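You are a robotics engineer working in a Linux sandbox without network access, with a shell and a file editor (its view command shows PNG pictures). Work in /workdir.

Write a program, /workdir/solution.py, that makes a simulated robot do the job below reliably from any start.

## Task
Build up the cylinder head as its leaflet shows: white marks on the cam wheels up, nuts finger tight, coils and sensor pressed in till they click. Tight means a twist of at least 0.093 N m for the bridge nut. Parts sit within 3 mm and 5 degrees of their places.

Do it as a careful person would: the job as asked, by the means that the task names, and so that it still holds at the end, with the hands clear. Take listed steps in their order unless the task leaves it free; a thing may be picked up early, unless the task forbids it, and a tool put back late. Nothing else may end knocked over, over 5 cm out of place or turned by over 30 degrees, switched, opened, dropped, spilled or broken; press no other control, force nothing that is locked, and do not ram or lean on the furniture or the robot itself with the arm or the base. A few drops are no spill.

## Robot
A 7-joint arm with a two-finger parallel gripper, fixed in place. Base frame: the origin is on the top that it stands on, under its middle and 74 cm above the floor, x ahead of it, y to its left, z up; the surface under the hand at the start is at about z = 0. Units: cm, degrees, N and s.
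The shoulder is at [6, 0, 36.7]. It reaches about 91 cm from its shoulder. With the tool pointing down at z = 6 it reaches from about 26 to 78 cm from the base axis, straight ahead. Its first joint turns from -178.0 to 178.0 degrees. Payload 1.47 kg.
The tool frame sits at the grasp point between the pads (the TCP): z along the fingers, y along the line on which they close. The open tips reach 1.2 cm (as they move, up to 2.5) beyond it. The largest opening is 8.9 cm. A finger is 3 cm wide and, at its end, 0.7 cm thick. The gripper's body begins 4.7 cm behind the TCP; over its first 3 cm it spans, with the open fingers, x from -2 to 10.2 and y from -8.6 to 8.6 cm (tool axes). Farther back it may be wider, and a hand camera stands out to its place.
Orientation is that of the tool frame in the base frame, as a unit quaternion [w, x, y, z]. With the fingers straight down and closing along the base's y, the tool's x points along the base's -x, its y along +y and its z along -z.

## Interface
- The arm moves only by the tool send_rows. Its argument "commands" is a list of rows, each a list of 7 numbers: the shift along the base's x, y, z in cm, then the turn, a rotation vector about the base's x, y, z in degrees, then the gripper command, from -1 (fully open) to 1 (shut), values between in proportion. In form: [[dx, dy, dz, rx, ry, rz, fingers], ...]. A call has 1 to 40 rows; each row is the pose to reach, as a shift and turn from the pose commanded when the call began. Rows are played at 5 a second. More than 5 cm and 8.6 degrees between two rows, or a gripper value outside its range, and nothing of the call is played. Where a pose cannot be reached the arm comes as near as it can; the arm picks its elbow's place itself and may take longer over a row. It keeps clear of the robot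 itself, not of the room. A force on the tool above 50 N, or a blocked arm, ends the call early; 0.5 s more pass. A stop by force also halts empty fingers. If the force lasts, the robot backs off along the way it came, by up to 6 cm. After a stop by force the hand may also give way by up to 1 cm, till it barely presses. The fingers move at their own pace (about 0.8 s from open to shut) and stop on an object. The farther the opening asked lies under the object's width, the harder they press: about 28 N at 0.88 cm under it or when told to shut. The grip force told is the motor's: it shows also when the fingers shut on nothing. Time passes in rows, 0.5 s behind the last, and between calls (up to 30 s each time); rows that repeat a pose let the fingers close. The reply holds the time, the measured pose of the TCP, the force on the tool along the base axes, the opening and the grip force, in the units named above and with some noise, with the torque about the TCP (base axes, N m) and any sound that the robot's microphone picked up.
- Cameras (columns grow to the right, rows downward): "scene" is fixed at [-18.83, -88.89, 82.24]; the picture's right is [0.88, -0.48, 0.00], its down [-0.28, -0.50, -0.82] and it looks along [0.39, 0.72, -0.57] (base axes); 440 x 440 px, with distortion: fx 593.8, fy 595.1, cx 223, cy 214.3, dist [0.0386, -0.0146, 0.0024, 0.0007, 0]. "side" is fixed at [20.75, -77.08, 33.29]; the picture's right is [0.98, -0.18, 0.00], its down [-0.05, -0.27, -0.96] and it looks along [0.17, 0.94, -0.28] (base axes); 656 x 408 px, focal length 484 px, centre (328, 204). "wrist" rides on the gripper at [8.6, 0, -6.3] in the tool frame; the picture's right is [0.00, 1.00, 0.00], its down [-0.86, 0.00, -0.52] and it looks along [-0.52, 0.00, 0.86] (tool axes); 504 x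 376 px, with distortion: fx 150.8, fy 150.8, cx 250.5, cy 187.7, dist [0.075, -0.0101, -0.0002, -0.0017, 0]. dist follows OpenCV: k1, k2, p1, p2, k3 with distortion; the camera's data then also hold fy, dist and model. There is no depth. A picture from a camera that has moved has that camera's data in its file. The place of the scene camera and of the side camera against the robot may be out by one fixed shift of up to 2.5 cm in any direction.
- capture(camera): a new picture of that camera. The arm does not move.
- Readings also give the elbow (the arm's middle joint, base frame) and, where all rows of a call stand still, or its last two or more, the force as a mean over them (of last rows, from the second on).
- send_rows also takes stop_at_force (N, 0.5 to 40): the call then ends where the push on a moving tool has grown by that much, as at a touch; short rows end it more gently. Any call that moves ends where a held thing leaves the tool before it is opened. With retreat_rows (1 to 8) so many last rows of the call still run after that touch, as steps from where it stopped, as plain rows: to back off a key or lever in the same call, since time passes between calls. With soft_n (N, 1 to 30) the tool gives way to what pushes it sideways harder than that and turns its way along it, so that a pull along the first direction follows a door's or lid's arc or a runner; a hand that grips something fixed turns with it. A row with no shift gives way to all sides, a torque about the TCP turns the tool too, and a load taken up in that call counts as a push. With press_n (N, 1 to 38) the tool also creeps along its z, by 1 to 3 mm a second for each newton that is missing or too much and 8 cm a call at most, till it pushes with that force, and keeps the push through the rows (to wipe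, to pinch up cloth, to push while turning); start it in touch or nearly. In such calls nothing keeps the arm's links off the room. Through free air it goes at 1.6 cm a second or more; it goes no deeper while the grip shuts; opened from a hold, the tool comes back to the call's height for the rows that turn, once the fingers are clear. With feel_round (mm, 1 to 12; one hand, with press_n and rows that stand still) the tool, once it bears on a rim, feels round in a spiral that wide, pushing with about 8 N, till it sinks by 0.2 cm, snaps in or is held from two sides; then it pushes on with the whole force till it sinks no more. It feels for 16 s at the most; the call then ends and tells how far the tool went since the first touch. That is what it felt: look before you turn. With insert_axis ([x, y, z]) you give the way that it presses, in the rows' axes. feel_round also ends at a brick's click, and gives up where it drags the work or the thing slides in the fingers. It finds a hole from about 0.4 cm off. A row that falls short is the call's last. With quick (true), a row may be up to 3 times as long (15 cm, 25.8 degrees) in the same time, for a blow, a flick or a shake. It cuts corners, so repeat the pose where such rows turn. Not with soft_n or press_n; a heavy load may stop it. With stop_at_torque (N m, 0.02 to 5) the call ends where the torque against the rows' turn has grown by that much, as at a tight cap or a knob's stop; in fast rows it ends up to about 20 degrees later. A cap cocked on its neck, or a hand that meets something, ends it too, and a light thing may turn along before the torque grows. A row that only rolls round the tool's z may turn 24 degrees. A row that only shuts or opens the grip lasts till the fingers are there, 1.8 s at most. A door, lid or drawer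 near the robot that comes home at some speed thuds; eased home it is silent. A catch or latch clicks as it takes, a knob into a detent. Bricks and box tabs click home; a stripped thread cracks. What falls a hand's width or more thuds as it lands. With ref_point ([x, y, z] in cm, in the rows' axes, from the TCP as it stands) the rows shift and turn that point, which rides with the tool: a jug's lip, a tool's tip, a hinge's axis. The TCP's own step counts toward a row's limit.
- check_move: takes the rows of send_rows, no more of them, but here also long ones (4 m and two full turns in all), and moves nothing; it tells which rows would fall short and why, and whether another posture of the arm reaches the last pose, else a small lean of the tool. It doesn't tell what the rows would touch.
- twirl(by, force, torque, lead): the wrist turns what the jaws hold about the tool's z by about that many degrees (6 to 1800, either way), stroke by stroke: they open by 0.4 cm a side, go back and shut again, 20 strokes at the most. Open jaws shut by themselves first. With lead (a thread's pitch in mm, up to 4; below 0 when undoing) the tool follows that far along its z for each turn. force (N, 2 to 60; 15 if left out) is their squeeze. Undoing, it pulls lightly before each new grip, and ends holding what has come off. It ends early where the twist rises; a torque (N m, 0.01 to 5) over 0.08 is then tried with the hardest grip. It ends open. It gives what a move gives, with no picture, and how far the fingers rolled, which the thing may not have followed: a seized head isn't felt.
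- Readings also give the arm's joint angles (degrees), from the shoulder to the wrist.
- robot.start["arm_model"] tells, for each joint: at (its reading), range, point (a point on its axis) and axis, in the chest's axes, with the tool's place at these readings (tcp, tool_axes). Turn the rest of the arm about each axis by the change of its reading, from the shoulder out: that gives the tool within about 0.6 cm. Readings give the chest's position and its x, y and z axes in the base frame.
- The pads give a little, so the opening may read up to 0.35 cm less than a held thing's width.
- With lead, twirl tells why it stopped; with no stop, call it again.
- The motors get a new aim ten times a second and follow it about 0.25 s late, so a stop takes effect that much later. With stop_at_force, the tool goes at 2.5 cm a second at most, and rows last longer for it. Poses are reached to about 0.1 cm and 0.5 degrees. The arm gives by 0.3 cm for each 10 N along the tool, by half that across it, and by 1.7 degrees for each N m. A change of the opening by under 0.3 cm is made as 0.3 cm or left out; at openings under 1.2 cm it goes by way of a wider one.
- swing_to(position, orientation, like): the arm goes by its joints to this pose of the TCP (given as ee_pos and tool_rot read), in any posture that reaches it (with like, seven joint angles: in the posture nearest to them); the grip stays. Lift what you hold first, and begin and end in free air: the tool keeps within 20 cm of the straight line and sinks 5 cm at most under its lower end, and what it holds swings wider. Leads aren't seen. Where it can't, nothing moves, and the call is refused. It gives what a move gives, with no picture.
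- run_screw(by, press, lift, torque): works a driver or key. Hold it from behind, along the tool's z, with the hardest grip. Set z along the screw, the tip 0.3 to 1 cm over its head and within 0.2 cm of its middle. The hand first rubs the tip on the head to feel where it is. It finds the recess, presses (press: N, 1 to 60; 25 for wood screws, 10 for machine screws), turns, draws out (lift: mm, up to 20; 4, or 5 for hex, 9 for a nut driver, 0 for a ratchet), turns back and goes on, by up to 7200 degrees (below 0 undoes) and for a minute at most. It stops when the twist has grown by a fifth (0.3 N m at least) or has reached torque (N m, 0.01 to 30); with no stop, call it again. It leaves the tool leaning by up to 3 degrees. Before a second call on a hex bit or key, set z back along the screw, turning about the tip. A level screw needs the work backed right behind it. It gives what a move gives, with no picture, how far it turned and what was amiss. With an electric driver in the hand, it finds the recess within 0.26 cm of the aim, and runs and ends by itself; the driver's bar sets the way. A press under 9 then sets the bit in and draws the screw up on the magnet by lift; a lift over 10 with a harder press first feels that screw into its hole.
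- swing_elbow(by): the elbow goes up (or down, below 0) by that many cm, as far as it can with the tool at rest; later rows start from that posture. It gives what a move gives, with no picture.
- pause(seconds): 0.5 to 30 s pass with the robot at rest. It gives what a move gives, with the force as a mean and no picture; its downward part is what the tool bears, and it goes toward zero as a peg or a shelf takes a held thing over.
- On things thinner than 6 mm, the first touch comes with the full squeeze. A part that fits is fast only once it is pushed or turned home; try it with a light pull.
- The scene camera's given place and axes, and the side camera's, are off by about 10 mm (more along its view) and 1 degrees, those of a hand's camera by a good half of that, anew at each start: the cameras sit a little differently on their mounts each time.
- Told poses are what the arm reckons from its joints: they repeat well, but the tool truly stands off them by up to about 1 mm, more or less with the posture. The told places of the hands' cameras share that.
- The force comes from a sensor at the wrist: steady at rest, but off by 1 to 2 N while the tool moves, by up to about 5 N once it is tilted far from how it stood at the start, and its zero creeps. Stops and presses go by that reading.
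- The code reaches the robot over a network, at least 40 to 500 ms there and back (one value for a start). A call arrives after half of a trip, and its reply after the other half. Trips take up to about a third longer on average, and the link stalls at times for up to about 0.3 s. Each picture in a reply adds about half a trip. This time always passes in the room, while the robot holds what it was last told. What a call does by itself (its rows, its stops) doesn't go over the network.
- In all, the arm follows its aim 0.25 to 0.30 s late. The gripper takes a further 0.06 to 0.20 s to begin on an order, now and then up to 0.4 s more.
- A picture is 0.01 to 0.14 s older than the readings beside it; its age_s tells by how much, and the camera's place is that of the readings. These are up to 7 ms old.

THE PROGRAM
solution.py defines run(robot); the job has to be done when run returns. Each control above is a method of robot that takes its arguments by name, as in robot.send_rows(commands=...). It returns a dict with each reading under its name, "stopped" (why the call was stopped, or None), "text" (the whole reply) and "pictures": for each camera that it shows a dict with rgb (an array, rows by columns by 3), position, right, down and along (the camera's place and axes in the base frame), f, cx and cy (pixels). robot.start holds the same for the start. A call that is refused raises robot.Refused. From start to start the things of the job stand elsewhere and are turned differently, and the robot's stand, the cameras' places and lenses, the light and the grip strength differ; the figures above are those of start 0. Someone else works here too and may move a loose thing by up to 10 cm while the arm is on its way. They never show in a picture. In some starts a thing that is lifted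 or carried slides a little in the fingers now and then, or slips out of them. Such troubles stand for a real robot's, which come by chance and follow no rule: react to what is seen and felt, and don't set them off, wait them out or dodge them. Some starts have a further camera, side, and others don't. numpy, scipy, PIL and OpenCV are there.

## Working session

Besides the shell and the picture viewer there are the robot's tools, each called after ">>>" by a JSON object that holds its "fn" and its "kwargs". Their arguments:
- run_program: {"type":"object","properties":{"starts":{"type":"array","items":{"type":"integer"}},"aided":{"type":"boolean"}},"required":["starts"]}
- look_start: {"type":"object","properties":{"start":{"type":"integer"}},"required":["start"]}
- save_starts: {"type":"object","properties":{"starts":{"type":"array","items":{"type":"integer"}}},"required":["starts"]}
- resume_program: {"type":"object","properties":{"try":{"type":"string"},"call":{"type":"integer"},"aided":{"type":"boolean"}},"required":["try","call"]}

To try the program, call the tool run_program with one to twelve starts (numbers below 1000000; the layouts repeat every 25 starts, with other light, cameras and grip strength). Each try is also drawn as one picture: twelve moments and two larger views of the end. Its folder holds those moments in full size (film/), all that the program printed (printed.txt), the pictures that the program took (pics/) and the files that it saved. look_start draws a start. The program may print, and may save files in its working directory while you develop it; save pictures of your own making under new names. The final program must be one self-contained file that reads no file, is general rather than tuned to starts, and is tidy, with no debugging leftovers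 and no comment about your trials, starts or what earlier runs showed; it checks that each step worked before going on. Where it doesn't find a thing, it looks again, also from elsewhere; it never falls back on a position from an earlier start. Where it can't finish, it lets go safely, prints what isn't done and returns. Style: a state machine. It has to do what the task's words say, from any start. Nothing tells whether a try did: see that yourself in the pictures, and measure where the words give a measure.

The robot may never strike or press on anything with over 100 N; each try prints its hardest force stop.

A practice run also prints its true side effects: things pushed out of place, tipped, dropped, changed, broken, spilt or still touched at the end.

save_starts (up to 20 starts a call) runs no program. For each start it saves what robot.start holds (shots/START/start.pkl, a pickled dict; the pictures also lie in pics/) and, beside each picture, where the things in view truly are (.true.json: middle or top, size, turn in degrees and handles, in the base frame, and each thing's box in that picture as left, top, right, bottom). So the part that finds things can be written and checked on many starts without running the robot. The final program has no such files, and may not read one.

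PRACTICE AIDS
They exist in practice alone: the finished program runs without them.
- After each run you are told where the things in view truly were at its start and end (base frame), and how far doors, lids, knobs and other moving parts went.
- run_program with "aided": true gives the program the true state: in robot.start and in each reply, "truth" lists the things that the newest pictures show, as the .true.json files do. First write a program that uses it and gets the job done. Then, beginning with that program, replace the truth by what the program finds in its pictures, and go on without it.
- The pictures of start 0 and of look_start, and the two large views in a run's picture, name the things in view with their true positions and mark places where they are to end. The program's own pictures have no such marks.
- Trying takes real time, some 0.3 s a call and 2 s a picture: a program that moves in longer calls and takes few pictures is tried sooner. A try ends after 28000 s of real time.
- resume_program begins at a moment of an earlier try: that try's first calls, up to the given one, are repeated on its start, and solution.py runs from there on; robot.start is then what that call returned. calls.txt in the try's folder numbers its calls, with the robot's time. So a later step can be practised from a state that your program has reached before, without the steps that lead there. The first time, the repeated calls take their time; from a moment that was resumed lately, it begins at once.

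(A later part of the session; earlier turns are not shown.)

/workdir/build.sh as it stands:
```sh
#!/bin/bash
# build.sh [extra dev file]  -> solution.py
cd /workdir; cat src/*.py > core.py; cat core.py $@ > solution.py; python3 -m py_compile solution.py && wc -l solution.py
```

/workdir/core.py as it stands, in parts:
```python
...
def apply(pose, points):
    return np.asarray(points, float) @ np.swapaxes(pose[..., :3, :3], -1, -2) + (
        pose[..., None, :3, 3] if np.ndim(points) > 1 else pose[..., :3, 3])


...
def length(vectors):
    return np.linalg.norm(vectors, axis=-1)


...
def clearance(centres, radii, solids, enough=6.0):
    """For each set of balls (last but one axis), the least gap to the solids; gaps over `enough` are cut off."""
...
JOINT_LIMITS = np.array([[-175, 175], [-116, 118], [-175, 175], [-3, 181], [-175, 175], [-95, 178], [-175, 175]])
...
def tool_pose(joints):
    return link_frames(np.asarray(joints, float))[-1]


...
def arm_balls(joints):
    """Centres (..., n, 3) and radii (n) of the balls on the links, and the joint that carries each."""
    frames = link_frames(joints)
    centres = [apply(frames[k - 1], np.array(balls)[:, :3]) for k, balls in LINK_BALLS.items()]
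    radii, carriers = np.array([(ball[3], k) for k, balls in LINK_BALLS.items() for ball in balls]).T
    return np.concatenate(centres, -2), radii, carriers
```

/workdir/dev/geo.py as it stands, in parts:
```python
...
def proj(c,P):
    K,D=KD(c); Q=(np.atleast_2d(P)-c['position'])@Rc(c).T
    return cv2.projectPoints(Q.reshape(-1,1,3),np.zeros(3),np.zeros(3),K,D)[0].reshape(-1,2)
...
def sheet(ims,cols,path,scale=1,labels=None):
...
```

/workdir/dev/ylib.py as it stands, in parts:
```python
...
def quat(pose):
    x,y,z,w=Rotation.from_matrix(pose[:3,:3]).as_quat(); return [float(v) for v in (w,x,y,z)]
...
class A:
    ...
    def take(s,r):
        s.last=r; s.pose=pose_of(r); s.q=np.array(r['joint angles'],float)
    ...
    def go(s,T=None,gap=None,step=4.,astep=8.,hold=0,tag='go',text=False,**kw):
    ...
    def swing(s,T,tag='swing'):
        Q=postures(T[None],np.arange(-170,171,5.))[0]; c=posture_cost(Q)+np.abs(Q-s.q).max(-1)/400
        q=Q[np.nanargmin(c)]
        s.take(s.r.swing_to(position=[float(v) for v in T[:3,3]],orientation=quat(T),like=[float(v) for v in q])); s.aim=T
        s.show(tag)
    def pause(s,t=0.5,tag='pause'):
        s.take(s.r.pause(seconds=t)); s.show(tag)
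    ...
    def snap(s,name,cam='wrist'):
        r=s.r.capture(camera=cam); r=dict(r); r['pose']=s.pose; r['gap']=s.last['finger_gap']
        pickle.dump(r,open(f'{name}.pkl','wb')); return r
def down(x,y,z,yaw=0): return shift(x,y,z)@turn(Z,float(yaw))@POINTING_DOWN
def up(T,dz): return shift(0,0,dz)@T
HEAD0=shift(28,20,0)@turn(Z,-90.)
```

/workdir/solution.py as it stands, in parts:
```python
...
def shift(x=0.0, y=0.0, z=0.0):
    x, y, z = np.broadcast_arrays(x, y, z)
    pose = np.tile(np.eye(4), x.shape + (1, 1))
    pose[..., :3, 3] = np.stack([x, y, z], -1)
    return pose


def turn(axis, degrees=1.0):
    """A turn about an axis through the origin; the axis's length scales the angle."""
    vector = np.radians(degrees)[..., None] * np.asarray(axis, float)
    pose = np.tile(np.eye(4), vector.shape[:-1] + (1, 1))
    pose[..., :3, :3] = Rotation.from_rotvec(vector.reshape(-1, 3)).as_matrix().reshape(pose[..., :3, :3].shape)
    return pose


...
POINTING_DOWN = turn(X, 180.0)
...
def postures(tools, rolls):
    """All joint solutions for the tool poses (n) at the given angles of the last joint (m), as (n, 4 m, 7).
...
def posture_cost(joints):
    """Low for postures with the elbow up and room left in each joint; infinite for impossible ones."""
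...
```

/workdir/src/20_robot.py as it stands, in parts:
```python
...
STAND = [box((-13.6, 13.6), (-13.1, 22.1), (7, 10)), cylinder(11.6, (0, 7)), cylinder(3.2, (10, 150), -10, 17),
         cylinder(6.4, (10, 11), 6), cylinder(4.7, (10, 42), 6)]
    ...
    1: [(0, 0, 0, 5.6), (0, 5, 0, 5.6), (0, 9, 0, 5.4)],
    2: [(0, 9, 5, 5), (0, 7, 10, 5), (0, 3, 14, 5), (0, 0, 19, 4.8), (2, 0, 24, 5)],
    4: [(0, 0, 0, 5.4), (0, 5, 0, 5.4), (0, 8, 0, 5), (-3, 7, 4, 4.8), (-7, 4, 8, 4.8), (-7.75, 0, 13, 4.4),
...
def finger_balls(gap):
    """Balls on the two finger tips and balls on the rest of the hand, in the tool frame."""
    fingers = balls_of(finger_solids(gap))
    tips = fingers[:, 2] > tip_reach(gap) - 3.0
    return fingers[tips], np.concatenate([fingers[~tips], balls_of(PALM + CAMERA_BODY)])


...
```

```bash
cd /workdir; ls runs | tail -2; cat runs/009_*/printed.txt | grep -v '^swing' | cut -c1-420
```

```text
008_start0
009_start0
--- nut 0
go t342.7 p 44.33 19.44 3.00 | err 0.03 0.04 0.03 / -0.2 0.2 0.0 F 1.0 -0.4 0.3 T 0.070 0.150 0.030 gap 3.16 0.0 
shut t344.5 p 44.32 19.44 2.99 | err 0.02 0.04 0.02 / 0.0 0.2 0.1 F 1.2 -0.5 0.1 T 0.090 0.180 0.020 gap 1.32 28.1 
go t346.3 p 44.27 19.44 22.95 | err -0.03 0.04 -0.02 / -0.1 0.1 0.0 F 1.0 -0.4 -0.5 T 0.080 0.160 0.020 gap 1.32 27.8 
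go t353.1 p 34.60 29.64 16.04 | err 0.00 0.04 -0.03 / 0.1 0.1 -0.1 F 0.9 -0.4 0.1 T 0.080 0.130 0.030 gap 1.32 27.9 
ins t355.4 p 34.58 29.61 15.48 | err -0.02 0.01 1.01 / 0.1 0.1 -0.1 F 1.2 -0.7 0.3 T 0.080 0.170 0.010 gap 1.32 28.0 stopped in row 6: the force on the tool changed by as much as was asked; the commanded pose now lies on the row's line, as far along as the tool got
   >> stopped in row 6: the force on the tool changed by as much as was asked; the commanded pose now lies on the row's line, as far along as the tool got
pause t356.6 p 34.58 29.61 15.48 | err 0.00 0.00 0.00 / 0.0 0.0 0.0 F 1.2 -0.5 0.2 T 0.090 0.180 0.010 gap 1.32 27.4 
[ 36.4   7.3   9.4 140.8  -2.   32.  137.6]
twirl t384.2 p 34.60 29.48 15.32 | err 0.02 -0.13 -0.16 / -0.2 0.2 -0.4 F 0.9 -0.7 0.0 T 0.120 0.120 0.020 gap 2.13 0.2 
   >> mean force: [0.84, -0.61, -0.02] | fingers rolled: 360.0 | strokes: 3
[ 36.2   7.5   9.4 140.9  -2.2  32.  137.9]
[ 36.2   7.5   9.4 140.9  -2.2  32.  137.9]
twirl t444.0 p 34.60 29.51 14.98 | err 0.00 0.03 -0.34 / 0.6 -0.2 -20.1 F 0.7 -0.4 -0.1 T 0.080 0.100 0.020 gap 2.13 0.1 
   >> mean force: [0.64, -0.41, -0.01] | fingers rolled: 920.0 | strokes: 6
[ 38.3   7.7   7.3 141.5  -1.1  30.4 157.1]
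[ 38.3   7.7   7.3 141.5  -1.1  30.4 157.1]
twirl t510.7 p 34.56 29.54 14.60 | err -0.04 0.03 -0.38 / 0.8 -0.7 72.2 F 0.7 -0.4 -0.1 T 0.070 0.090 0.020 gap 2.13 0.1 the twist at the wrist rose to the torque asked for
   >> mean force: [0.68, -0.38, -0.12] | fingers rolled: 849.0 | strokes: 7 | stopped: the twist at the wrist rose to the torque asked for
[ 31.3   8.4  14.  141.7  -1.9  29.7  85.2]
go t512.5 p 34.56 29.54 14.60 | err 0.00 0.00 0.00 / 0.0 0.0 0.0 F 0.7 -0.5 -0.1 T 0.080 0.100 0.020 gap 3.05 0.0 
go t513.9 p 34.54 29.50 24.60 | err -0.02 -0.04 0.00 / 0.1 -0.1 -0.0 F 1.0 -0.3 -0.2 T 0.070 0.140 0.010 gap 3.05 0.0 
--- nut 1
go t522.2 p 50.53 -16.60 2.96 | err 0.03 0.00 -0.01 / -0.1 -0.1 -0.2 F 0.8 -0.3 0.2 T 0.060 0.110 0.020 gap 3.05 0.0 
shut t523.9 p 50.54 -16.60 2.99 | err 0.04 0.00 0.02 / -0.1 -0.1 -0.0 F 0.6 -0.3 0.5 T 0.070 0.100 0.010 gap 1.32 27.7 
go t525.9 p 50.49 -16.53 23.03 | err -0.01 0.07 0.06 / -0.1 -0.1 -0.0 F 0.9 -0.1 -0.4 T 0.020 0.110 0.020 gap 1.32 27.8 
go t530.6 p 34.64 10.34 16.05 | err 0.04 -0.06 -0.02 / -0.2 -0.0 -0.0 F 0.8 -0.3 -0.2 T 0.060 0.110 0.020 gap 1.32 27.5 
ins t532.9 p 34.68 10.36 15.52 | err 0.08 -0.04 1.05 / -0.2 -0.0 -0.0 F 0.8 -0.4 0.3 T 0.080 0.110 0.010 gap 1.32 27.4 stopped in row 6: the force on the tool changed by as much as was asked; the commanded pose now lies on the row's line, as far along as the tool got
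   >> stopped in row 6: the force on the tool changed by as much as was asked; the commanded pose now lies on the row's line, as far along as the tool got
pause t534.1 p 34.68 10.36 15.52 | err 0.00 0.00 0.00 / 0.0 0.0 0.0 F 0.7 -0.4 0.1 T 0.060 0.110 0.010 gap 1.32 28.2 
press t536.4 p 34.67 10.36 15.52 | err -0.01 0.00 0.00 / 0.2 -0.2 0.0 F 1.1 -0.4 2.8 T 0.080 0.100 0.010 gap 1.32 27.9 
   >> mean force: [-0.1, -0.78, 3.84]
[ 17.6 -11.    2.4 162.3   0.8  28.6 109.4]
twirl t563.8 p 34.59 10.46 15.36 | err -0.08 0.10 -0.16 / -0.2 0.6 -0.0 F 0.6 -0.1 0.2 T 0.040 0.080 0.030 gap 2.13 0.1 
   >> mean force: [0.6, -0.29, 0.26] | fingers rolled: 360.0 | strokes: 3
[  9.2 -10.5  11.9 161.8   4.1  29.  107.3]
[  9.2 -10.5  11.9 161.8   4.1  29.  107.3]
twirl t633.3 p 34.63 10.48 14.80 | err 0.04 0.02 -0.56 / 0.3 0.5 -0.7 F 0.7 -0.3 -0.2 T 0.070 0.100 0.020 gap 2.13 0.0 
   >> mean force: [0.8, -0.2, -0.38] | fingers rolled: 1080.0 | strokes: 7
[  1.2  -9.5  20.2 161.6   7.9  28.3 104.8]
[  1.2  -9.5  20.2 161.6   7.9  28.3 104.8]
twirl t690.1 p 34.61 10.54 14.43 | err -0.02 0.06 -0.37 / -0.3 -0.3 8.4 F 0.9 -0.4 -0.2 T 0.090 0.140 0.030 gap 2.13 0.0 the twist at the wrist rose to the torque asked for
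   >> mean force: [0.78, -0.34, -0.12] | fingers rolled: 748.0 | strokes: 6 | stopped: the twist at the wrist rose to the torque asked for
[ -4.5  -9.   26.6 161.7   8.7  27.3  96.4]
go t691.6 p 34.61 10.54 14.43 | err 0.00 0.00 0.00 / 0.0 0.0 0.0 F 1.0 -0.3 -0.2 T 0.090 0.150 0.020 gap 3.05 0.2 
go t693.0 p 34.60 10.57 24.51 | err -0.01 0.03 0.08 / 0.1 -0.1 -0.0 F 0.8 -0.1 -0.3 T 0.040 0.140 0.020 gap 3.05 0.0 
```

```bash
cd /workdir
cat > dev/f4.py <<'E'
def push(a,tag):
    for f in (8,15,25,35,40):
        a.go(up(a.aim,-1.6),step=0.08,stop_at_force=f,tag=f'{tag}{f}',text=True)
        if 'click' in a.last['text']: break
def tilted(p,head,al,back=1.3):
    # tip toward heading, camera on the tip side
    return shift(*p)@turn(Z,float(head))@turn(Y,-float(al))@POINTING_DOWN@shift(0,0,-back)
def plan():
    P={}
    P['s1']=tilted((43.25,-26.55,1.3),-91.5,0,1.6); P['s2']=tilted((34,-36,1.3),-30,0,1.6); P['s3']=tilted((34,-36,1.3),-30,45,1.0)
    P['s4']=HEAD0@tilted((12.5,0,8.3+3.4),0,-45,1.0)
    P['c1']=tilted((41.6,7.75,1.35),203.4,0,1.6); P['c2']=tilted((36,-36,1.35),-30,0,1.6)
    c=np.array([36,-36,0])-np.array([np.cos(np.radians(-30)),np.sin(np.radians(-30)),0])*3.0+[0,0,1.55]
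    P['c3']=tilted(c,-30,50,0.9); P['c4']=HEAD0@tilted((4.2,0,7+10.9),90,-40-3,0.9)
    return P
def run(robot):
    a=A(robot); P=plan()
    print('--- coil 2')
    G=down(56.4,-15.6,10.6+2.48,-120); a.v=False
    a.go(gap=5.0); a.swing(up(G,12)); a.go(up(G,5)); a.snap('k0a'); a.v=True; a.go(G,step=0.5,stop_at_force=3); a.snap('k0b')
    a.go(gap=0,tag='shut'); a.go(up(G,18)); a.pause(); a.snap('k0c')
    T=HEAD0@down(-4.2,0,7+10.6+2.48,90)
    a.swing(up(T,10)); a.go(up(T,0.6),step=3,hold=1); a.snap('k0d')
    a.go(up(T,-7),step=0.25,stop_at_force=4,tag='ins'); a.snap('k0e')
    if a.pose[2,3]>T[2,3]-1:
        a.go(hold=3,press_n=6,feel_round=5,tag='feel',text=True); a.go(up(a.aim,-6),step=0.25,stop_at_force=4,tag='ins')
    push(a,'push'); a.snap('k0f'); a.go(up(a.aim,0.5),step=0.05,stop_at_force=4,tag='pull'); a.go(gap=4.2); a.go(up(a.aim,12)); a.snap('k0g')
    for n,(g1,g2,g3,g4,w) in enumerate([('s1','s2','s3','s4',2.6),('c1','c2','c3','c4',3.1)]):
        print('---',g1); a.v=False
        a.go(gap=w+1.6); a.swing(up(P[g1],20)); a.go(up(P[g1],5)); a.snap(f'{g1}a'); a.v=True; a.go(P[g1],step=0.5,stop_at_force=4); a.go(gap=0,tag='shut'); a.go(up(P[g1],20)); a.pause(); a.snap(f'{g1}b')
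        a.swing(up(P[g2],20)); a.go(up(P[g2],2)); a.go(P[g2],step=0.2,stop_at_force=3); a.go(gap=w+1.6); a.go(up(P[g2],12)); a.snap(f'{g2}a')
        a.swing(up(P[g3],15)); a.go(up(P[g3],4)); a.snap(f'{g3}a'); a.go(P[g3],step=0.4,stop_at_force=4); a.snap(f'{g3}b'); a.go(gap=0,tag='shut'); a.snap(f'{g3}c'); a.go(up(P[g3],25)); a.snap(f'{g3}d')
        a.swing(up(P[g4],12)); a.go(up(P[g4],0.8),step=3,hold=1); a.snap(f'{g4}a'); a.snap(f'{g4}s','side')
        D=2.0 if n==0 else 3.5
        a.go(up(P[g4],-D),step=0.2,stop_at_force=3,tag='ins'); a.snap(f'{g4}b')
        if a.pose[2,3]>P[g4][2,3]-0.7:
            a.go(hold=3,press_n=5,feel_round=6,insert_axis=[0,0,-1],tag='feel',text=True); a.go(up(a.aim,P[g4][2,3]-D-a.aim[2,3]),step=0.2,stop_at_force=3,tag='ins')
        a.go(gap=w+1.2); a.snap(f'{g4}c'); a.go(a.aim@shift(0,0,-5),step=1); a.go(up(a.aim,10))
        T=HEAD0@down(12.5,0,12.6+2.45,180) if n==0 else HEAD0@down(4.2,0,16+2.45,90)
        a.go(gap=0); a.swing(up(T,8)); a.snap(f'{g4}d'); a.go(up(T,1),step=2); a.go(up(T,-5),step=0.15,stop_at_force=3,tag='touch'); push(a,'push'); a.go(up(a.aim,12)); a.snap(f'{g4}e')
E
./build.sh dev/ylib.py dev/f4.py; python3 - <<'E'
from solution import *
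for k,T in plan().items():
    for dz in (0,12):
        Q=postures(up(T,dz)[None],np.arange(-170,171,5.))[0]; c=posture_cost(Q); i=np.nanargmin(c); print(k,T[:3,3].round(1),T[:3,2].round(2),T[:3,0].round(2),c[i].round(2),Q[i].round())
E
```

```text
396 solution.py
s1 [ 43.2 -26.6   2.9] [-0.  0. -1.] [-0.03 -1.    0.  ] 0.02 [-35.  34.  -1. 129.   1.  17.  55.]
s1 [ 43.2 -26.6   2.9] [-0.  0. -1.] [-0.03 -1.    0.  ] 0.05 [-32.  15.  -3. 131.   1.  34.  55.]
s2 [ 34.  -36.    2.9] [-0. -0. -1.] [ 0.87 -0.5   0.  ] 0.05 [-54.  34.   1. 129.  -3.  17. -20.]
s2 [ 34.  -36.    2.9] [-0. -0. -1.] [ 0.87 -0.5   0.  ] 0.1 [-59.  15.   6. 131.  -3.  34. -20.]
s3 [ 33.4 -35.6   2. ] [ 0.61 -0.35 -0.71] [ 0.61 -0.35  0.71] 0.28 [-72.  55.   3. 142. -31. -58. -15.]
s3 [ 33.4 -35.6   2. ] [ 0.61 -0.35 -0.71] [ 0.61 -0.35  0.71] 0.3 [-71.  27.  -1. 154. -42. -46.   0.]
s4 [28.   6.8 12.4] [-0.    0.71 -0.71] [ 0.   -0.71 -0.71] 0.87 [ 42.  -4. -58. 168.  59.  48.  20.]
s4 [28.   6.8 12.4] [-0.    0.71 -0.71] [ 0.   -0.71 -0.71] 0.33 [-20. -34.  -2. 168.  43.  72.  45.]
c1 [41.6  7.8  2.9] [-0.  0. -1.] [-0.92 -0.4   0.  ] 0.63 [ 21.  26.  -5. 148.  18.   7. 155.]
c1 [41.6  7.8  2.9] [-0.  0. -1.] [-0.92 -0.4   0.  ] 1.28 [ 96.   6. -82. 150.  12.  29. 160.]
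c2 [ 36. -36.   3.] [-0. -0. -1.] [ 0.87 -0.5   0.  ] 0.0 [-50.  35.   0. 127.  -0.  18. -20.]
c2 [ 36. -36.   3.] [-0. -0. -1.] [ 0.87 -0.5   0.  ] 0.01 [-51.  16.   1. 129.  -0.  35. -20.]
c3 [ 32.8 -34.2   2.1] [ 0.66 -0.38 -0.64] [ 0.56 -0.32  0.77] 0.23 [-70.  60.  -1. 143. -32. -69. -15.]
c3 [ 32.8 -34.2   2.1] [ 0.66 -0.38 -0.64] [ 0.56 -0.32  0.77] 0.32 [-70.  31.  -3. 157. -40. -57.  -5.]
c4 [28.6 15.8 18.6] [-0.68 -0.   -0.73] [ 0.73  0.   -0.68] 0.23 [ 11.  10.  12. 134.  14.  77.  15.]
c4 [28.6 15.8 18.6] [-0.68 -0.   -0.73] [ 0.73  0.   -0.68] 0.47 [ 69.  -4. -47. 127.  13.  96.  20.]
```

```bash
cd /workdir && sed -i 's/90,-40-3,0.9/90,-36.6,0.9/' dev/f4.py && ./build.sh dev/ylib.py dev/f4.py
```

```text
396 solution.py
```

>>> {"fn": "resume_program", "kwargs": {"try": "008_start0", "call": 173}}

```text
start 0: the program crashed; ended at 418 s after 50 calls; force stops 0; side effects: head sensor is still touched; picture: runs/010_start0/film.png
truly, at the start (base frame, cm): cylinder head middle [28.0, 18.3, 6.3], turned -90.0 degrees; bucket tappet middle [42.9, 1.4, 1.3], turned 63.0 degrees; bucket tappet middle [27.8, -31.1, 1.3], turned 45.0 degrees; bucket tappet middle [21.5, -22.0, 2.3], turned 42.0 degrees; bucket tappet middle [34.5, -15.9, 1.3], turned -17.0 degrees; bucket tappet middle [33.8, -4.0, 1.3], turned -166.0 degrees; bucket tappet middle [29.0, 1.7, 1.3], turned 43.0 degrees; bucket tappet middle [22.1, -32.4, 1.3], turned -42.0 degrees; bucket tappet middle [56.7, -5.3, 1.3], turned 19.0 degrees; inlet camshaft middle [30.6, 57.1, 4.0], turned -81.0 degrees; exhaust camshaft middle [39.6, 58.6, 4.0], turned -81.0 degrees; bearing bridge middle [16.1, 50.4, 1.1], turned 133.0 degrees; bearing bridge middle [15.5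, 38.2, 1.1], turned -67.0 degrees; bridge nut middle [44.3, 19.4, 0.7], turned -124.0 degrees; bridge nut middle [50.5, -16.6, 0.7], turned -129.0 degrees; bridge nut middle [51.7, -6.0, 0.7], turned -33.0 degrees
truly, at the end (base frame, cm): cylinder head middle [28.0, 18.3, 6.3], turned -90.0 degrees; bucket tappet middle [32.2, 26.1, 6.7], turned -117.0 degrees; bucket tappet middle [23.8, 26.1, 6.7], turned 103.0 degrees; bucket tappet middle [23.8, 22.3, 6.7], turned 45.0 degrees; inlet camshaft middle [23.8, 22.0, 9.6], turned -90.0 degrees; exhaust camshaft middle [32.2, 22.0, 9.6], turned -90.0 degrees; bearing bridge middle [28.0, 29.5, 10.7], turned 89.0 degrees; bearing bridge middle [28.0, 10.4, 10.7], turned -90.0 degrees; bridge nut middle [44.3, 19.4, 0.7], turned -124.0 degrees; bridge nut middle [50.5, -16.6, 0.7], turned -129.0 degrees; bridge nut middle [51.7, -6.0, 0.7], turned -33.0 degrees; bridge nut middle [14.6, -24.0, 0.7], turned -171.0 degrees; ignition coil middle [28.0, 24.2, 9.6], turned -153.0 degrees; ignition coil middle [40.8, 7.3, 1.3], turned -157.0 degrees; cam sensor middle [34.5, -36.3, 25.4], turned 61.0 degrees; coil board middle [42.5, -13.0, 1.8], turned -90.0 degrees
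-0.01 -0.03 0.01 / -0.1 0.2 0.0 F 1.2 -0.3 -0.4 T 0.060 0.170 0.020 gap 2.57 28.0 
swing t398.6 p 34.02 -35.98 22.97 | err 0.02 0.02 0.07 / 0.2 -0.1 -0.0 F 1.0 -0.3 -0.3 T 0.060 0.140 0.010 gap 2.57 27.7 
go t400.5 p 34.01 -35.97 4.90 | err 0.01 0.03 0.00 / -0.1 0.0 -0.1 F 0.8 -0.4 -0.5 T 0.080 0.100 0.010 gap 2.57 27.6 
go t403.3 p 34.07 -35.95 2.93 | err 0.07 0.05 0.03 / -0.1 0.0 -0.1 F 1.2 -0.4 -0.4 T 0.090 0.160 0.010 gap 2.57 27.9 
go t404.7 p 34.07 -35.97 2.93 | err 0.07 0.03 0.03 / -0.1 0.0 -0.1 F 1.2 -0.6 0.0 T 0.110 0.150 0.010 gap 4.24 0.2 
go t406.1 p 33.97 -35.93 14.95 | err -0.03 0.07 0.05 / -0.1 -0.1 -0.1 F 0.9 -0.6 -0.2 T 0.120 0.120 0.020 gap 4.24 0.0 
swing t408.8 p 33.46 -35.61 17.03 | err 0.07 0.04 0.02 / 0.0 0.2 -0.3 F 0.5 -0.2 0.5 T 0.060 0.080 0.000 gap 4.24 0.1 
go t410.2 p 33.42 -35.63 5.96 | err 0.03 0.02 -0.05 / -0.1 0.2 -0.3 F 0.4 -0.2 0.5 T 0.050 0.080 0.000 gap 4.24 0.0 
go t413.4 p 33.42 -35.64 2.77 | err 0.03 0.01 0.76 / 0.0 0.2 -0.3 F 0.3 -0.4 0.9 T 0.090 0.090 0.020 gap 4.24 0.1 stopped in row 10: the force on the tool changed by as much as was asked; the commanded pose now lies on the row's line, as far along as the tool got
   >> stopped in row 10: the force on the tool changed by as much as was asked; the commanded pose now lies on the row's line, as far along as the tool got
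shut t415.1 p 33.45 -35.58 2.84 | err 0.03 0.06 0.07 / -0.1 -0.2 0.0 F 0.5 0.4 3.4 T 0.110 0.060 0.010 gap 2.57 27.8 
go t417.8 p 33.31 -35.63 26.94 | err -0.08 0.02 -0.07 / -0.0 -0.1 0.3 F 0.4 -0.3 0.3 T 0.070 0.070 0.000 gap 2.57 28.2 
Traceback (most recent call last):
  File "solution.py", line 389, in run
    a.swing(up(P[g4],12)); a.go(up(P[g4],0.8),step=3,hold=1); a.snap(f'{g4}a'); a.snap(f'{g4}s','side')
    ~~~~~~~^^^^^^^^^^^^^^
  File "solution.py", line 345, in swing
    s.take(s.r.swing_to(position=[float(v) for v in T[:3,3]],orientation=quat(T),like=[float(v) for v in q])); s.aim=T
           ~~~~~~~~~~~~^^^^^^^^^^^^^^^^^^^^^^^^^^^^^^^^^^^^^^^^^^^^^^^^^^^^^^^^^^^^^^^^^^^^^^^^^^^^^^^^^^^^^
Refused: it found no way there; nothing moved
```

```bash
cd /workdir; cat runs/010_*/printed.txt | grep -v '^swing' | sed 's/the force on the tool changed by as much as was asked; the commanded pose now lies on the row.s line, as far along as the tool got/FS/g' | grep -v '>> stopped in row [0-9]*: FS$' | cut -c1-250
```

```text
--- coil 2
go t342.1 p 56.42 -15.60 13.09 | err 0.02 0.00 0.01 / -0.1 -0.1 0.0 F 1.0 -0.3 0.1 T 0.070 0.150 0.030 gap 4.97 0.0 
shut t343.8 p 56.42 -15.59 13.11 | err 0.02 0.01 0.03 / -0.0 -0.0 0.0 F 1.0 -0.4 0.2 T 0.090 0.170 0.030 gap 3.0 27.8 
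go t345.6 p 56.35 -15.58 31.12 | err -0.05 0.02 0.04 / 0.0 0.2 0.1 F 1.1 -0.4 -1.8 T 0.080 0.170 0.020 gap 3.0 27.6 
pause t346.8 p 56.39 -15.61 31.12 | err -0.01 -0.01 0.04 / -0.0 -0.0 0.1 F 1.1 -0.2 -1.7 T 0.060 0.170 0.020 gap 3.0 28.1 
go t351.3 p 27.99 24.16 20.65 | err -0.01 -0.04 -0.03 / -0.1 -0.0 -0.2 F 1.1 -0.4 -1.9 T 0.080 0.170 0.030 gap 3.0 28.0 
ins t356.6 p 28.00 24.18 16.06 | err 0.00 -0.02 2.98 / -0.1 -0.1 -0.2 F 1.3 0.0 0.0 T 0.070 0.120 0.020 gap 3.0 28.3 stopped in row 21: FS
push8 t358.9 p 28.03 24.21 16.06 | err 0.03 0.03 1.60 / -0.1 0.0 -0.0 F 1.0 -0.5 0.8 T 0.040 0.150 0.010 gap 3.0 27.8 stopped in row 6: FS
push15 t361.5 p 28.07 24.24 16.08 | err 0.04 0.03 1.62 / 0.0 0.0 0.0 F 1.1 -0.2 0.5 T 0.050 0.090 0.010 gap 3.0 27.8 stopped in row 9: FS
push25 t365.2 p 28.10 24.29 16.04 | err 0.03 0.05 1.56 / 0.1 -0.3 0.0 F 1.5 0.1 1.1 T 0.200 0.010 0.020 gap 3.0 27.9 stopped in row 15: FS
push35 t369.9 p 28.06 24.21 15.86 | err -0.04 -0.08 1.42 / 0.2 0.5 -0.1 F 0.1 -0.1 1.3 T 0.150 0.080 -0.050 gap 2.97 27.6 stopped in row 20: FS
   >> heard: snap | stopped in row 20: FS
push40 t374.7 p 28.15 24.26 15.53 | err 0.09 0.05 1.27 / -0.2 -0.2 0.1 F -6.0 -10.3 31.5 T -0.190 0.320 -0.080 gap 3.0 27.8 
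   >> 
pull t377.9 p 28.15 24.25 15.53 | err 0.09 0.04 0.77 / -0.2 -0.2 0.1 F -2.6 -5.2 17.5 T -0.120 0.220 -0.080 gap 3.0 27.9 
go t379.8 p 28.15 24.24 15.52 | err 0.09 0.03 0.76 / -0.2 -0.2 0.1 F 0.8 -0.5 0.0 T 0.090 0.120 0.020 gap 4.21 0.1 
go t381.2 p 27.94 24.23 26.71 | err -0.12 0.02 -0.05 / -0.1 -0.2 0.1 F 0.8 -0.7 -0.2 T 0.130 0.120 0.020 gap 4.21 0.0 
--- s1
go t391.2 p 43.38 -26.55 2.93 | err 0.13 0.00 0.03 / -0.1 0.2 0.0 F 0.8 -0.4 -0.1 T 0.070 0.120 0.020 gap 4.21 0.1 
shut t392.8 p 43.28 -26.51 2.94 | err 0.03 0.04 0.04 / -0.1 0.2 0.0 F 0.9 -0.3 -0.1 T 0.070 0.160 0.020 gap 2.57 27.7 
go t394.6 p 43.20 -26.55 22.92 | err -0.05 0.00 0.02 / -0.1 0.2 0.0 F 0.9 -0.5 -0.3 T 0.090 0.120 0.020 gap 2.57 27.8 
pause t395.8 p 43.24 -26.58 22.91 | err -0.01 -0.03 0.01 / -0.1 0.2 0.0 F 1.2 -0.3 -0.4 T 0.060 0.170 0.020 gap 2.57 28.0 
go t400.5 p 34.01 -35.97 4.90 | err 0.01 0.03 0.00 / -0.1 0.0 -0.1 F 0.8 -0.4 -0.5 T 0.080 0.100 0.010 gap 2.57 27.6 
go t403.3 p 34.07 -35.95 2.93 | err 0.07 0.05 0.03 / -0.1 0.0 -0.1 F 1.2 -0.4 -0.4 T 0.090 0.160 0.010 gap 2.57 27.9 
go t404.7 p 34.07 -35.97 2.93 | err 0.07 0.03 0.03 / -0.1 0.0 -0.1 F 1.2 -0.6 0.0 T 0.110 0.150 0.010 gap 4.24 0.2 
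go t406.1 p 33.97 -35.93 14.95 | err -0.03 0.07 0.05 / -0.1 -0.1 -0.1 F 0.9 -0.6 -0.2 T 0.120 0.120 0.020 gap 4.24 0.0 
go t410.2 p 33.42 -35.63 5.96 | err 0.03 0.02 -0.05 / -0.1 0.2 -0.3 F 0.4 -0.2 0.5 T 0.050 0.080 0.000 gap 4.24 0.0 
go t413.4 p 33.42 -35.64 2.77 | err 0.03 0.01 0.76 / 0.0 0.2 -0.3 F 0.3 -0.4 0.9 T 0.090 0.090 0.020 gap 4.24 0.1 stopped in row 10: FS
shut t415.1 p 33.45 -35.58 2.84 | err 0.03 0.06 0.07 / -0.1 -0.2 0.0 F 0.5 0.4 3.4 T 0.110 0.060 0.010 gap 2.57 27.8 
go t417.8 p 33.31 -35.63 26.94 | err -0.08 0.02 -0.07 / -0.0 -0.1 0.3 F 0.4 -0.3 0.3 T 0.070 0.070 0.000 gap 2.57 28.2 
Traceback (most recent call last):
  File "solution.py", line 389, in run
    a.swing(up(P[g4],12)); a.go(up(P[g4],0.8),step=3,hold=1); a.snap(f'{g4}a'); a.snap(f'{g4}s','side')
    ~~~~~~~^^^^^^^^^^^^^^
  File "solution.py", line 345, in swing
    s.take(s.r.swing_to(position=[float(v) for v in T[:3,3]],orientation=quat(T),like=[float(v) for v in q])); s.aim=T
           ~~~~~~~~~~~~^^^^^^^^^^^^^^^^^^^^^^^^^^^^^^^^^^^^^^^^^^^^^^^^^^^^^^^^^^^^^^^^^^^^^^^^^^^^^^^^^^^^^
Refused: it found no way there; nothing moved
```

```bash
cd /workdir
cat > /tmp/a.py <<'E'
import sys; sys.path.insert(0,'dev'); sys.path.insert(0,'.')
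from geo import *
from core import *
import time
ims=[]
for s in (0,3,6,9,12,17):
    st=pickle.load(open(f'shots/{s}/start.pkl','rb')); q=np.array(st['joint angles'],float)
    c=st['pictures'].get('side',st['pictures']['scene']) if s in (0,12) else st['pictures']['scene']
    im=np.ascontiguousarray(cv2.resize(c['rgb'],None,fx=1.3,fy=1.3)); C,R,K=arm_balls(q)
    for p,r,k in zip(C,R,K):
        d=(p-c['position'])@np.array(c['along']); uv=proj(c,p)[0]*1.3
        if d>5 and abs(uv).max()<3000: cv2.circle(im,tuple(int(v) for v in uv),int(1.3*c['f']*r/d),[(255,0,0),(0,200,0),(0,0,255),(0,0,255),(255,0,255),(0,200,200)][int(k)-1],1)
    ims.append(im[:,:600])
sheet(ims,3,'v/a.png')
rng=np.random.default_rng(0); q=rng.uniform(JOINT_LIMITS[:,0],JOINT_LIMITS[:,1],(300,7)); q[:,3]=rng.uniform(35,180,300); q[:,6]=40
t=time.time(); Q=postures(tool_pose(q),np.array([40.])); print(time.time()-t, np.sort(np.nanmin(np.abs(Q-q[:,None]).max(-1),1))[[-30,-10,-1]])
t=time.time(); Q=postures(tool_pose(q),np.arange(-170,171,10.)); print(time.time()-t)
E
python3 /tmp/a.py
```

```text
0.0014314651489257812 [4.40536496e-13 2.92743607e-12 2.76429546e-10]
0.010784626007080078
```

View /workdir/v/a.png

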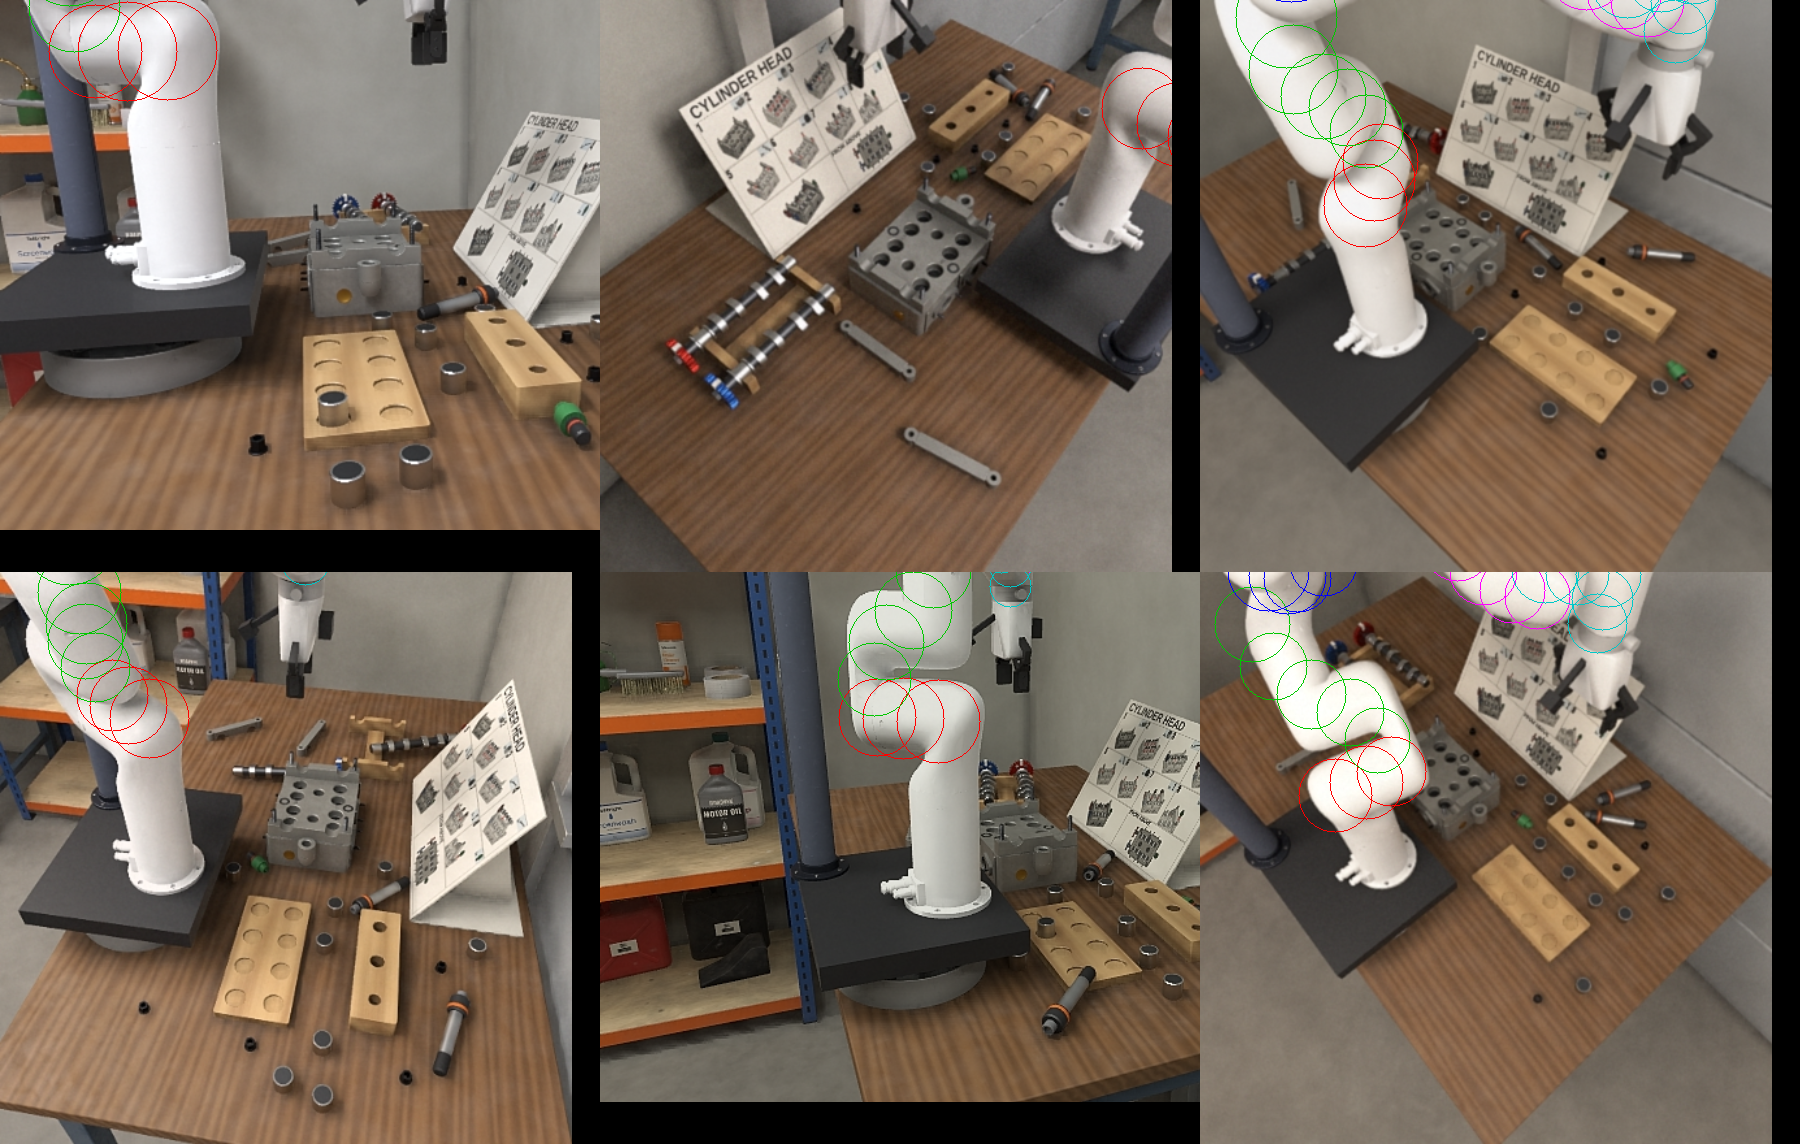

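```bash
cd /workdir && python3 - <<'E'
import re
s=open('src/20_robot.py').read()
s=s.replace("2: [(0, 9, 5, 5), (0, 7, 10, 5), (0, 3, 14, 5), (0, 0, 19, 4.8), (2, 0, 24, 5)],","2: [(0, 9.5, 5, 4.8), (0, 9, 11.5, 4.8), (0, 4.5, 12, 4.8), (0, 0, 12, 4.8), (0, 0, 18, 4.8), (1.5, 0, 24, 5)],")
open('src/20_robot.py','w').write(s)
E
cat > dev/f5.py <<'E'
def selfgap(q,gap=4.0):
    C,R,K=arm_balls(q); T=tool_pose(q); hb=np.concatenate(finger_balls(gap)); H=apply(T,hb[:,:3]); HR=hb[:,3]
    def pair(A,a,B,b): return (length(A[...,:,None,:]-B[...,None,:,:])-a[:,None]-b).min((-1,-2))
    return np.stack([clearance(H,HR,STAND),clearance(C[...,K>=4,:],R[K>=4],STAND),pair(H,HR,C[...,K<=2,:],R[K<=2]),pair(H,HR,C[...,K==4,:],R[K==4]),pair(H,HR,C[...,K==5,:],R[K==5]),pair(C[...,K>=5,:],R[K>=5],C[...,K<=2,:],R[K<=2])],-1)
def run(robot):
    a=A(robot); a.v=False; a.go(gap=4.0); rng=np.random.default_rng(int(abs(robot.start['ee_pos'][0])*100))
    a.go(up(a.aim,10))
    r=robot.check_move(commands=[[20-a.aim[0,3],-a.aim[1,3],20-a.aim[2,3],0,0,0,0]]); print(r)
    r=robot.check_move(commands=[[16-a.aim[0,3],-a.aim[1,3],35-a.aim[2,3],0,0,0,0]]); print(r['text'])
    out=[]; home=np.array([-45,-10,0,125,0,65,0.])
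    def to(q):
        T=tool_pose(q)
        try: a.take(robot.swing_to(position=[float(v) for v in T[:3,3]],orientation=quat(T),like=[float(v) for v in q])); a.aim=T; return True
        except robot.Refused as e: return False
    to(home)
    while len(out)<40:
        az=np.radians(rng.uniform(-100,-10)); r=rng.uniform(8,30); z=rng.uniform(15,30); th=rng.uniform(0,2*np.pi)
        T=shift(6+r*np.cos(az),r*np.sin(az),z)@turn([np.cos(th),np.sin(th),0],rng.uniform(0,55))@turn(Z,rng.uniform(-180,180))@POINTING_DOWN
        Q=postures(T[None],np.arange(-170,171,5.))[0]; c=posture_cost(Q); Q=Q[c<2.5]; c=c[c<2.5]
        if not len(Q): continue
        g=selfgap(Q).min(-1); k=np.argmin(c+3*np.maximum(2-g,0)+rng.uniform(0,.5,len(c))); q=Q[k]
        if g[k]<0.3: continue
        path=home+(q-home)*np.linspace(0,1,30)[:,None]
        if selfgap(path).min()<0.2 or tool_pose(path)[:,2,3].min()<13 or tool_pose(path)[:,1,3].max()>0: continue
        if abs(a.q-home).max()>10:
            for s in (.66,.33,0): to(home+(a.q-home)*s)
        t0=a.last['time_s']; ok=to(q); how='direct'
        if not ok:
            how='hops'
            for s in (.33,.66,1): ok=to(home+(q-home)*s)
        out.append((q,a.q,ok,how)); print(how,ok,q.round(),(a.q-q).round(),selfgap(q).round(1),round(a.last['time_s']-t0,1),a.last['stopped'])
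        if len(out)%4==0:
            r=robot.capture(camera='scene'); r['q']=a.q; pickle.dump(r,open(f'p{len(out)}.pkl','wb'))
    pickle.dump(out,open('swings.pkl','wb'))
E
./build.sh dev/ylib.py dev/f5.py
```

```text
390 solution.py
```

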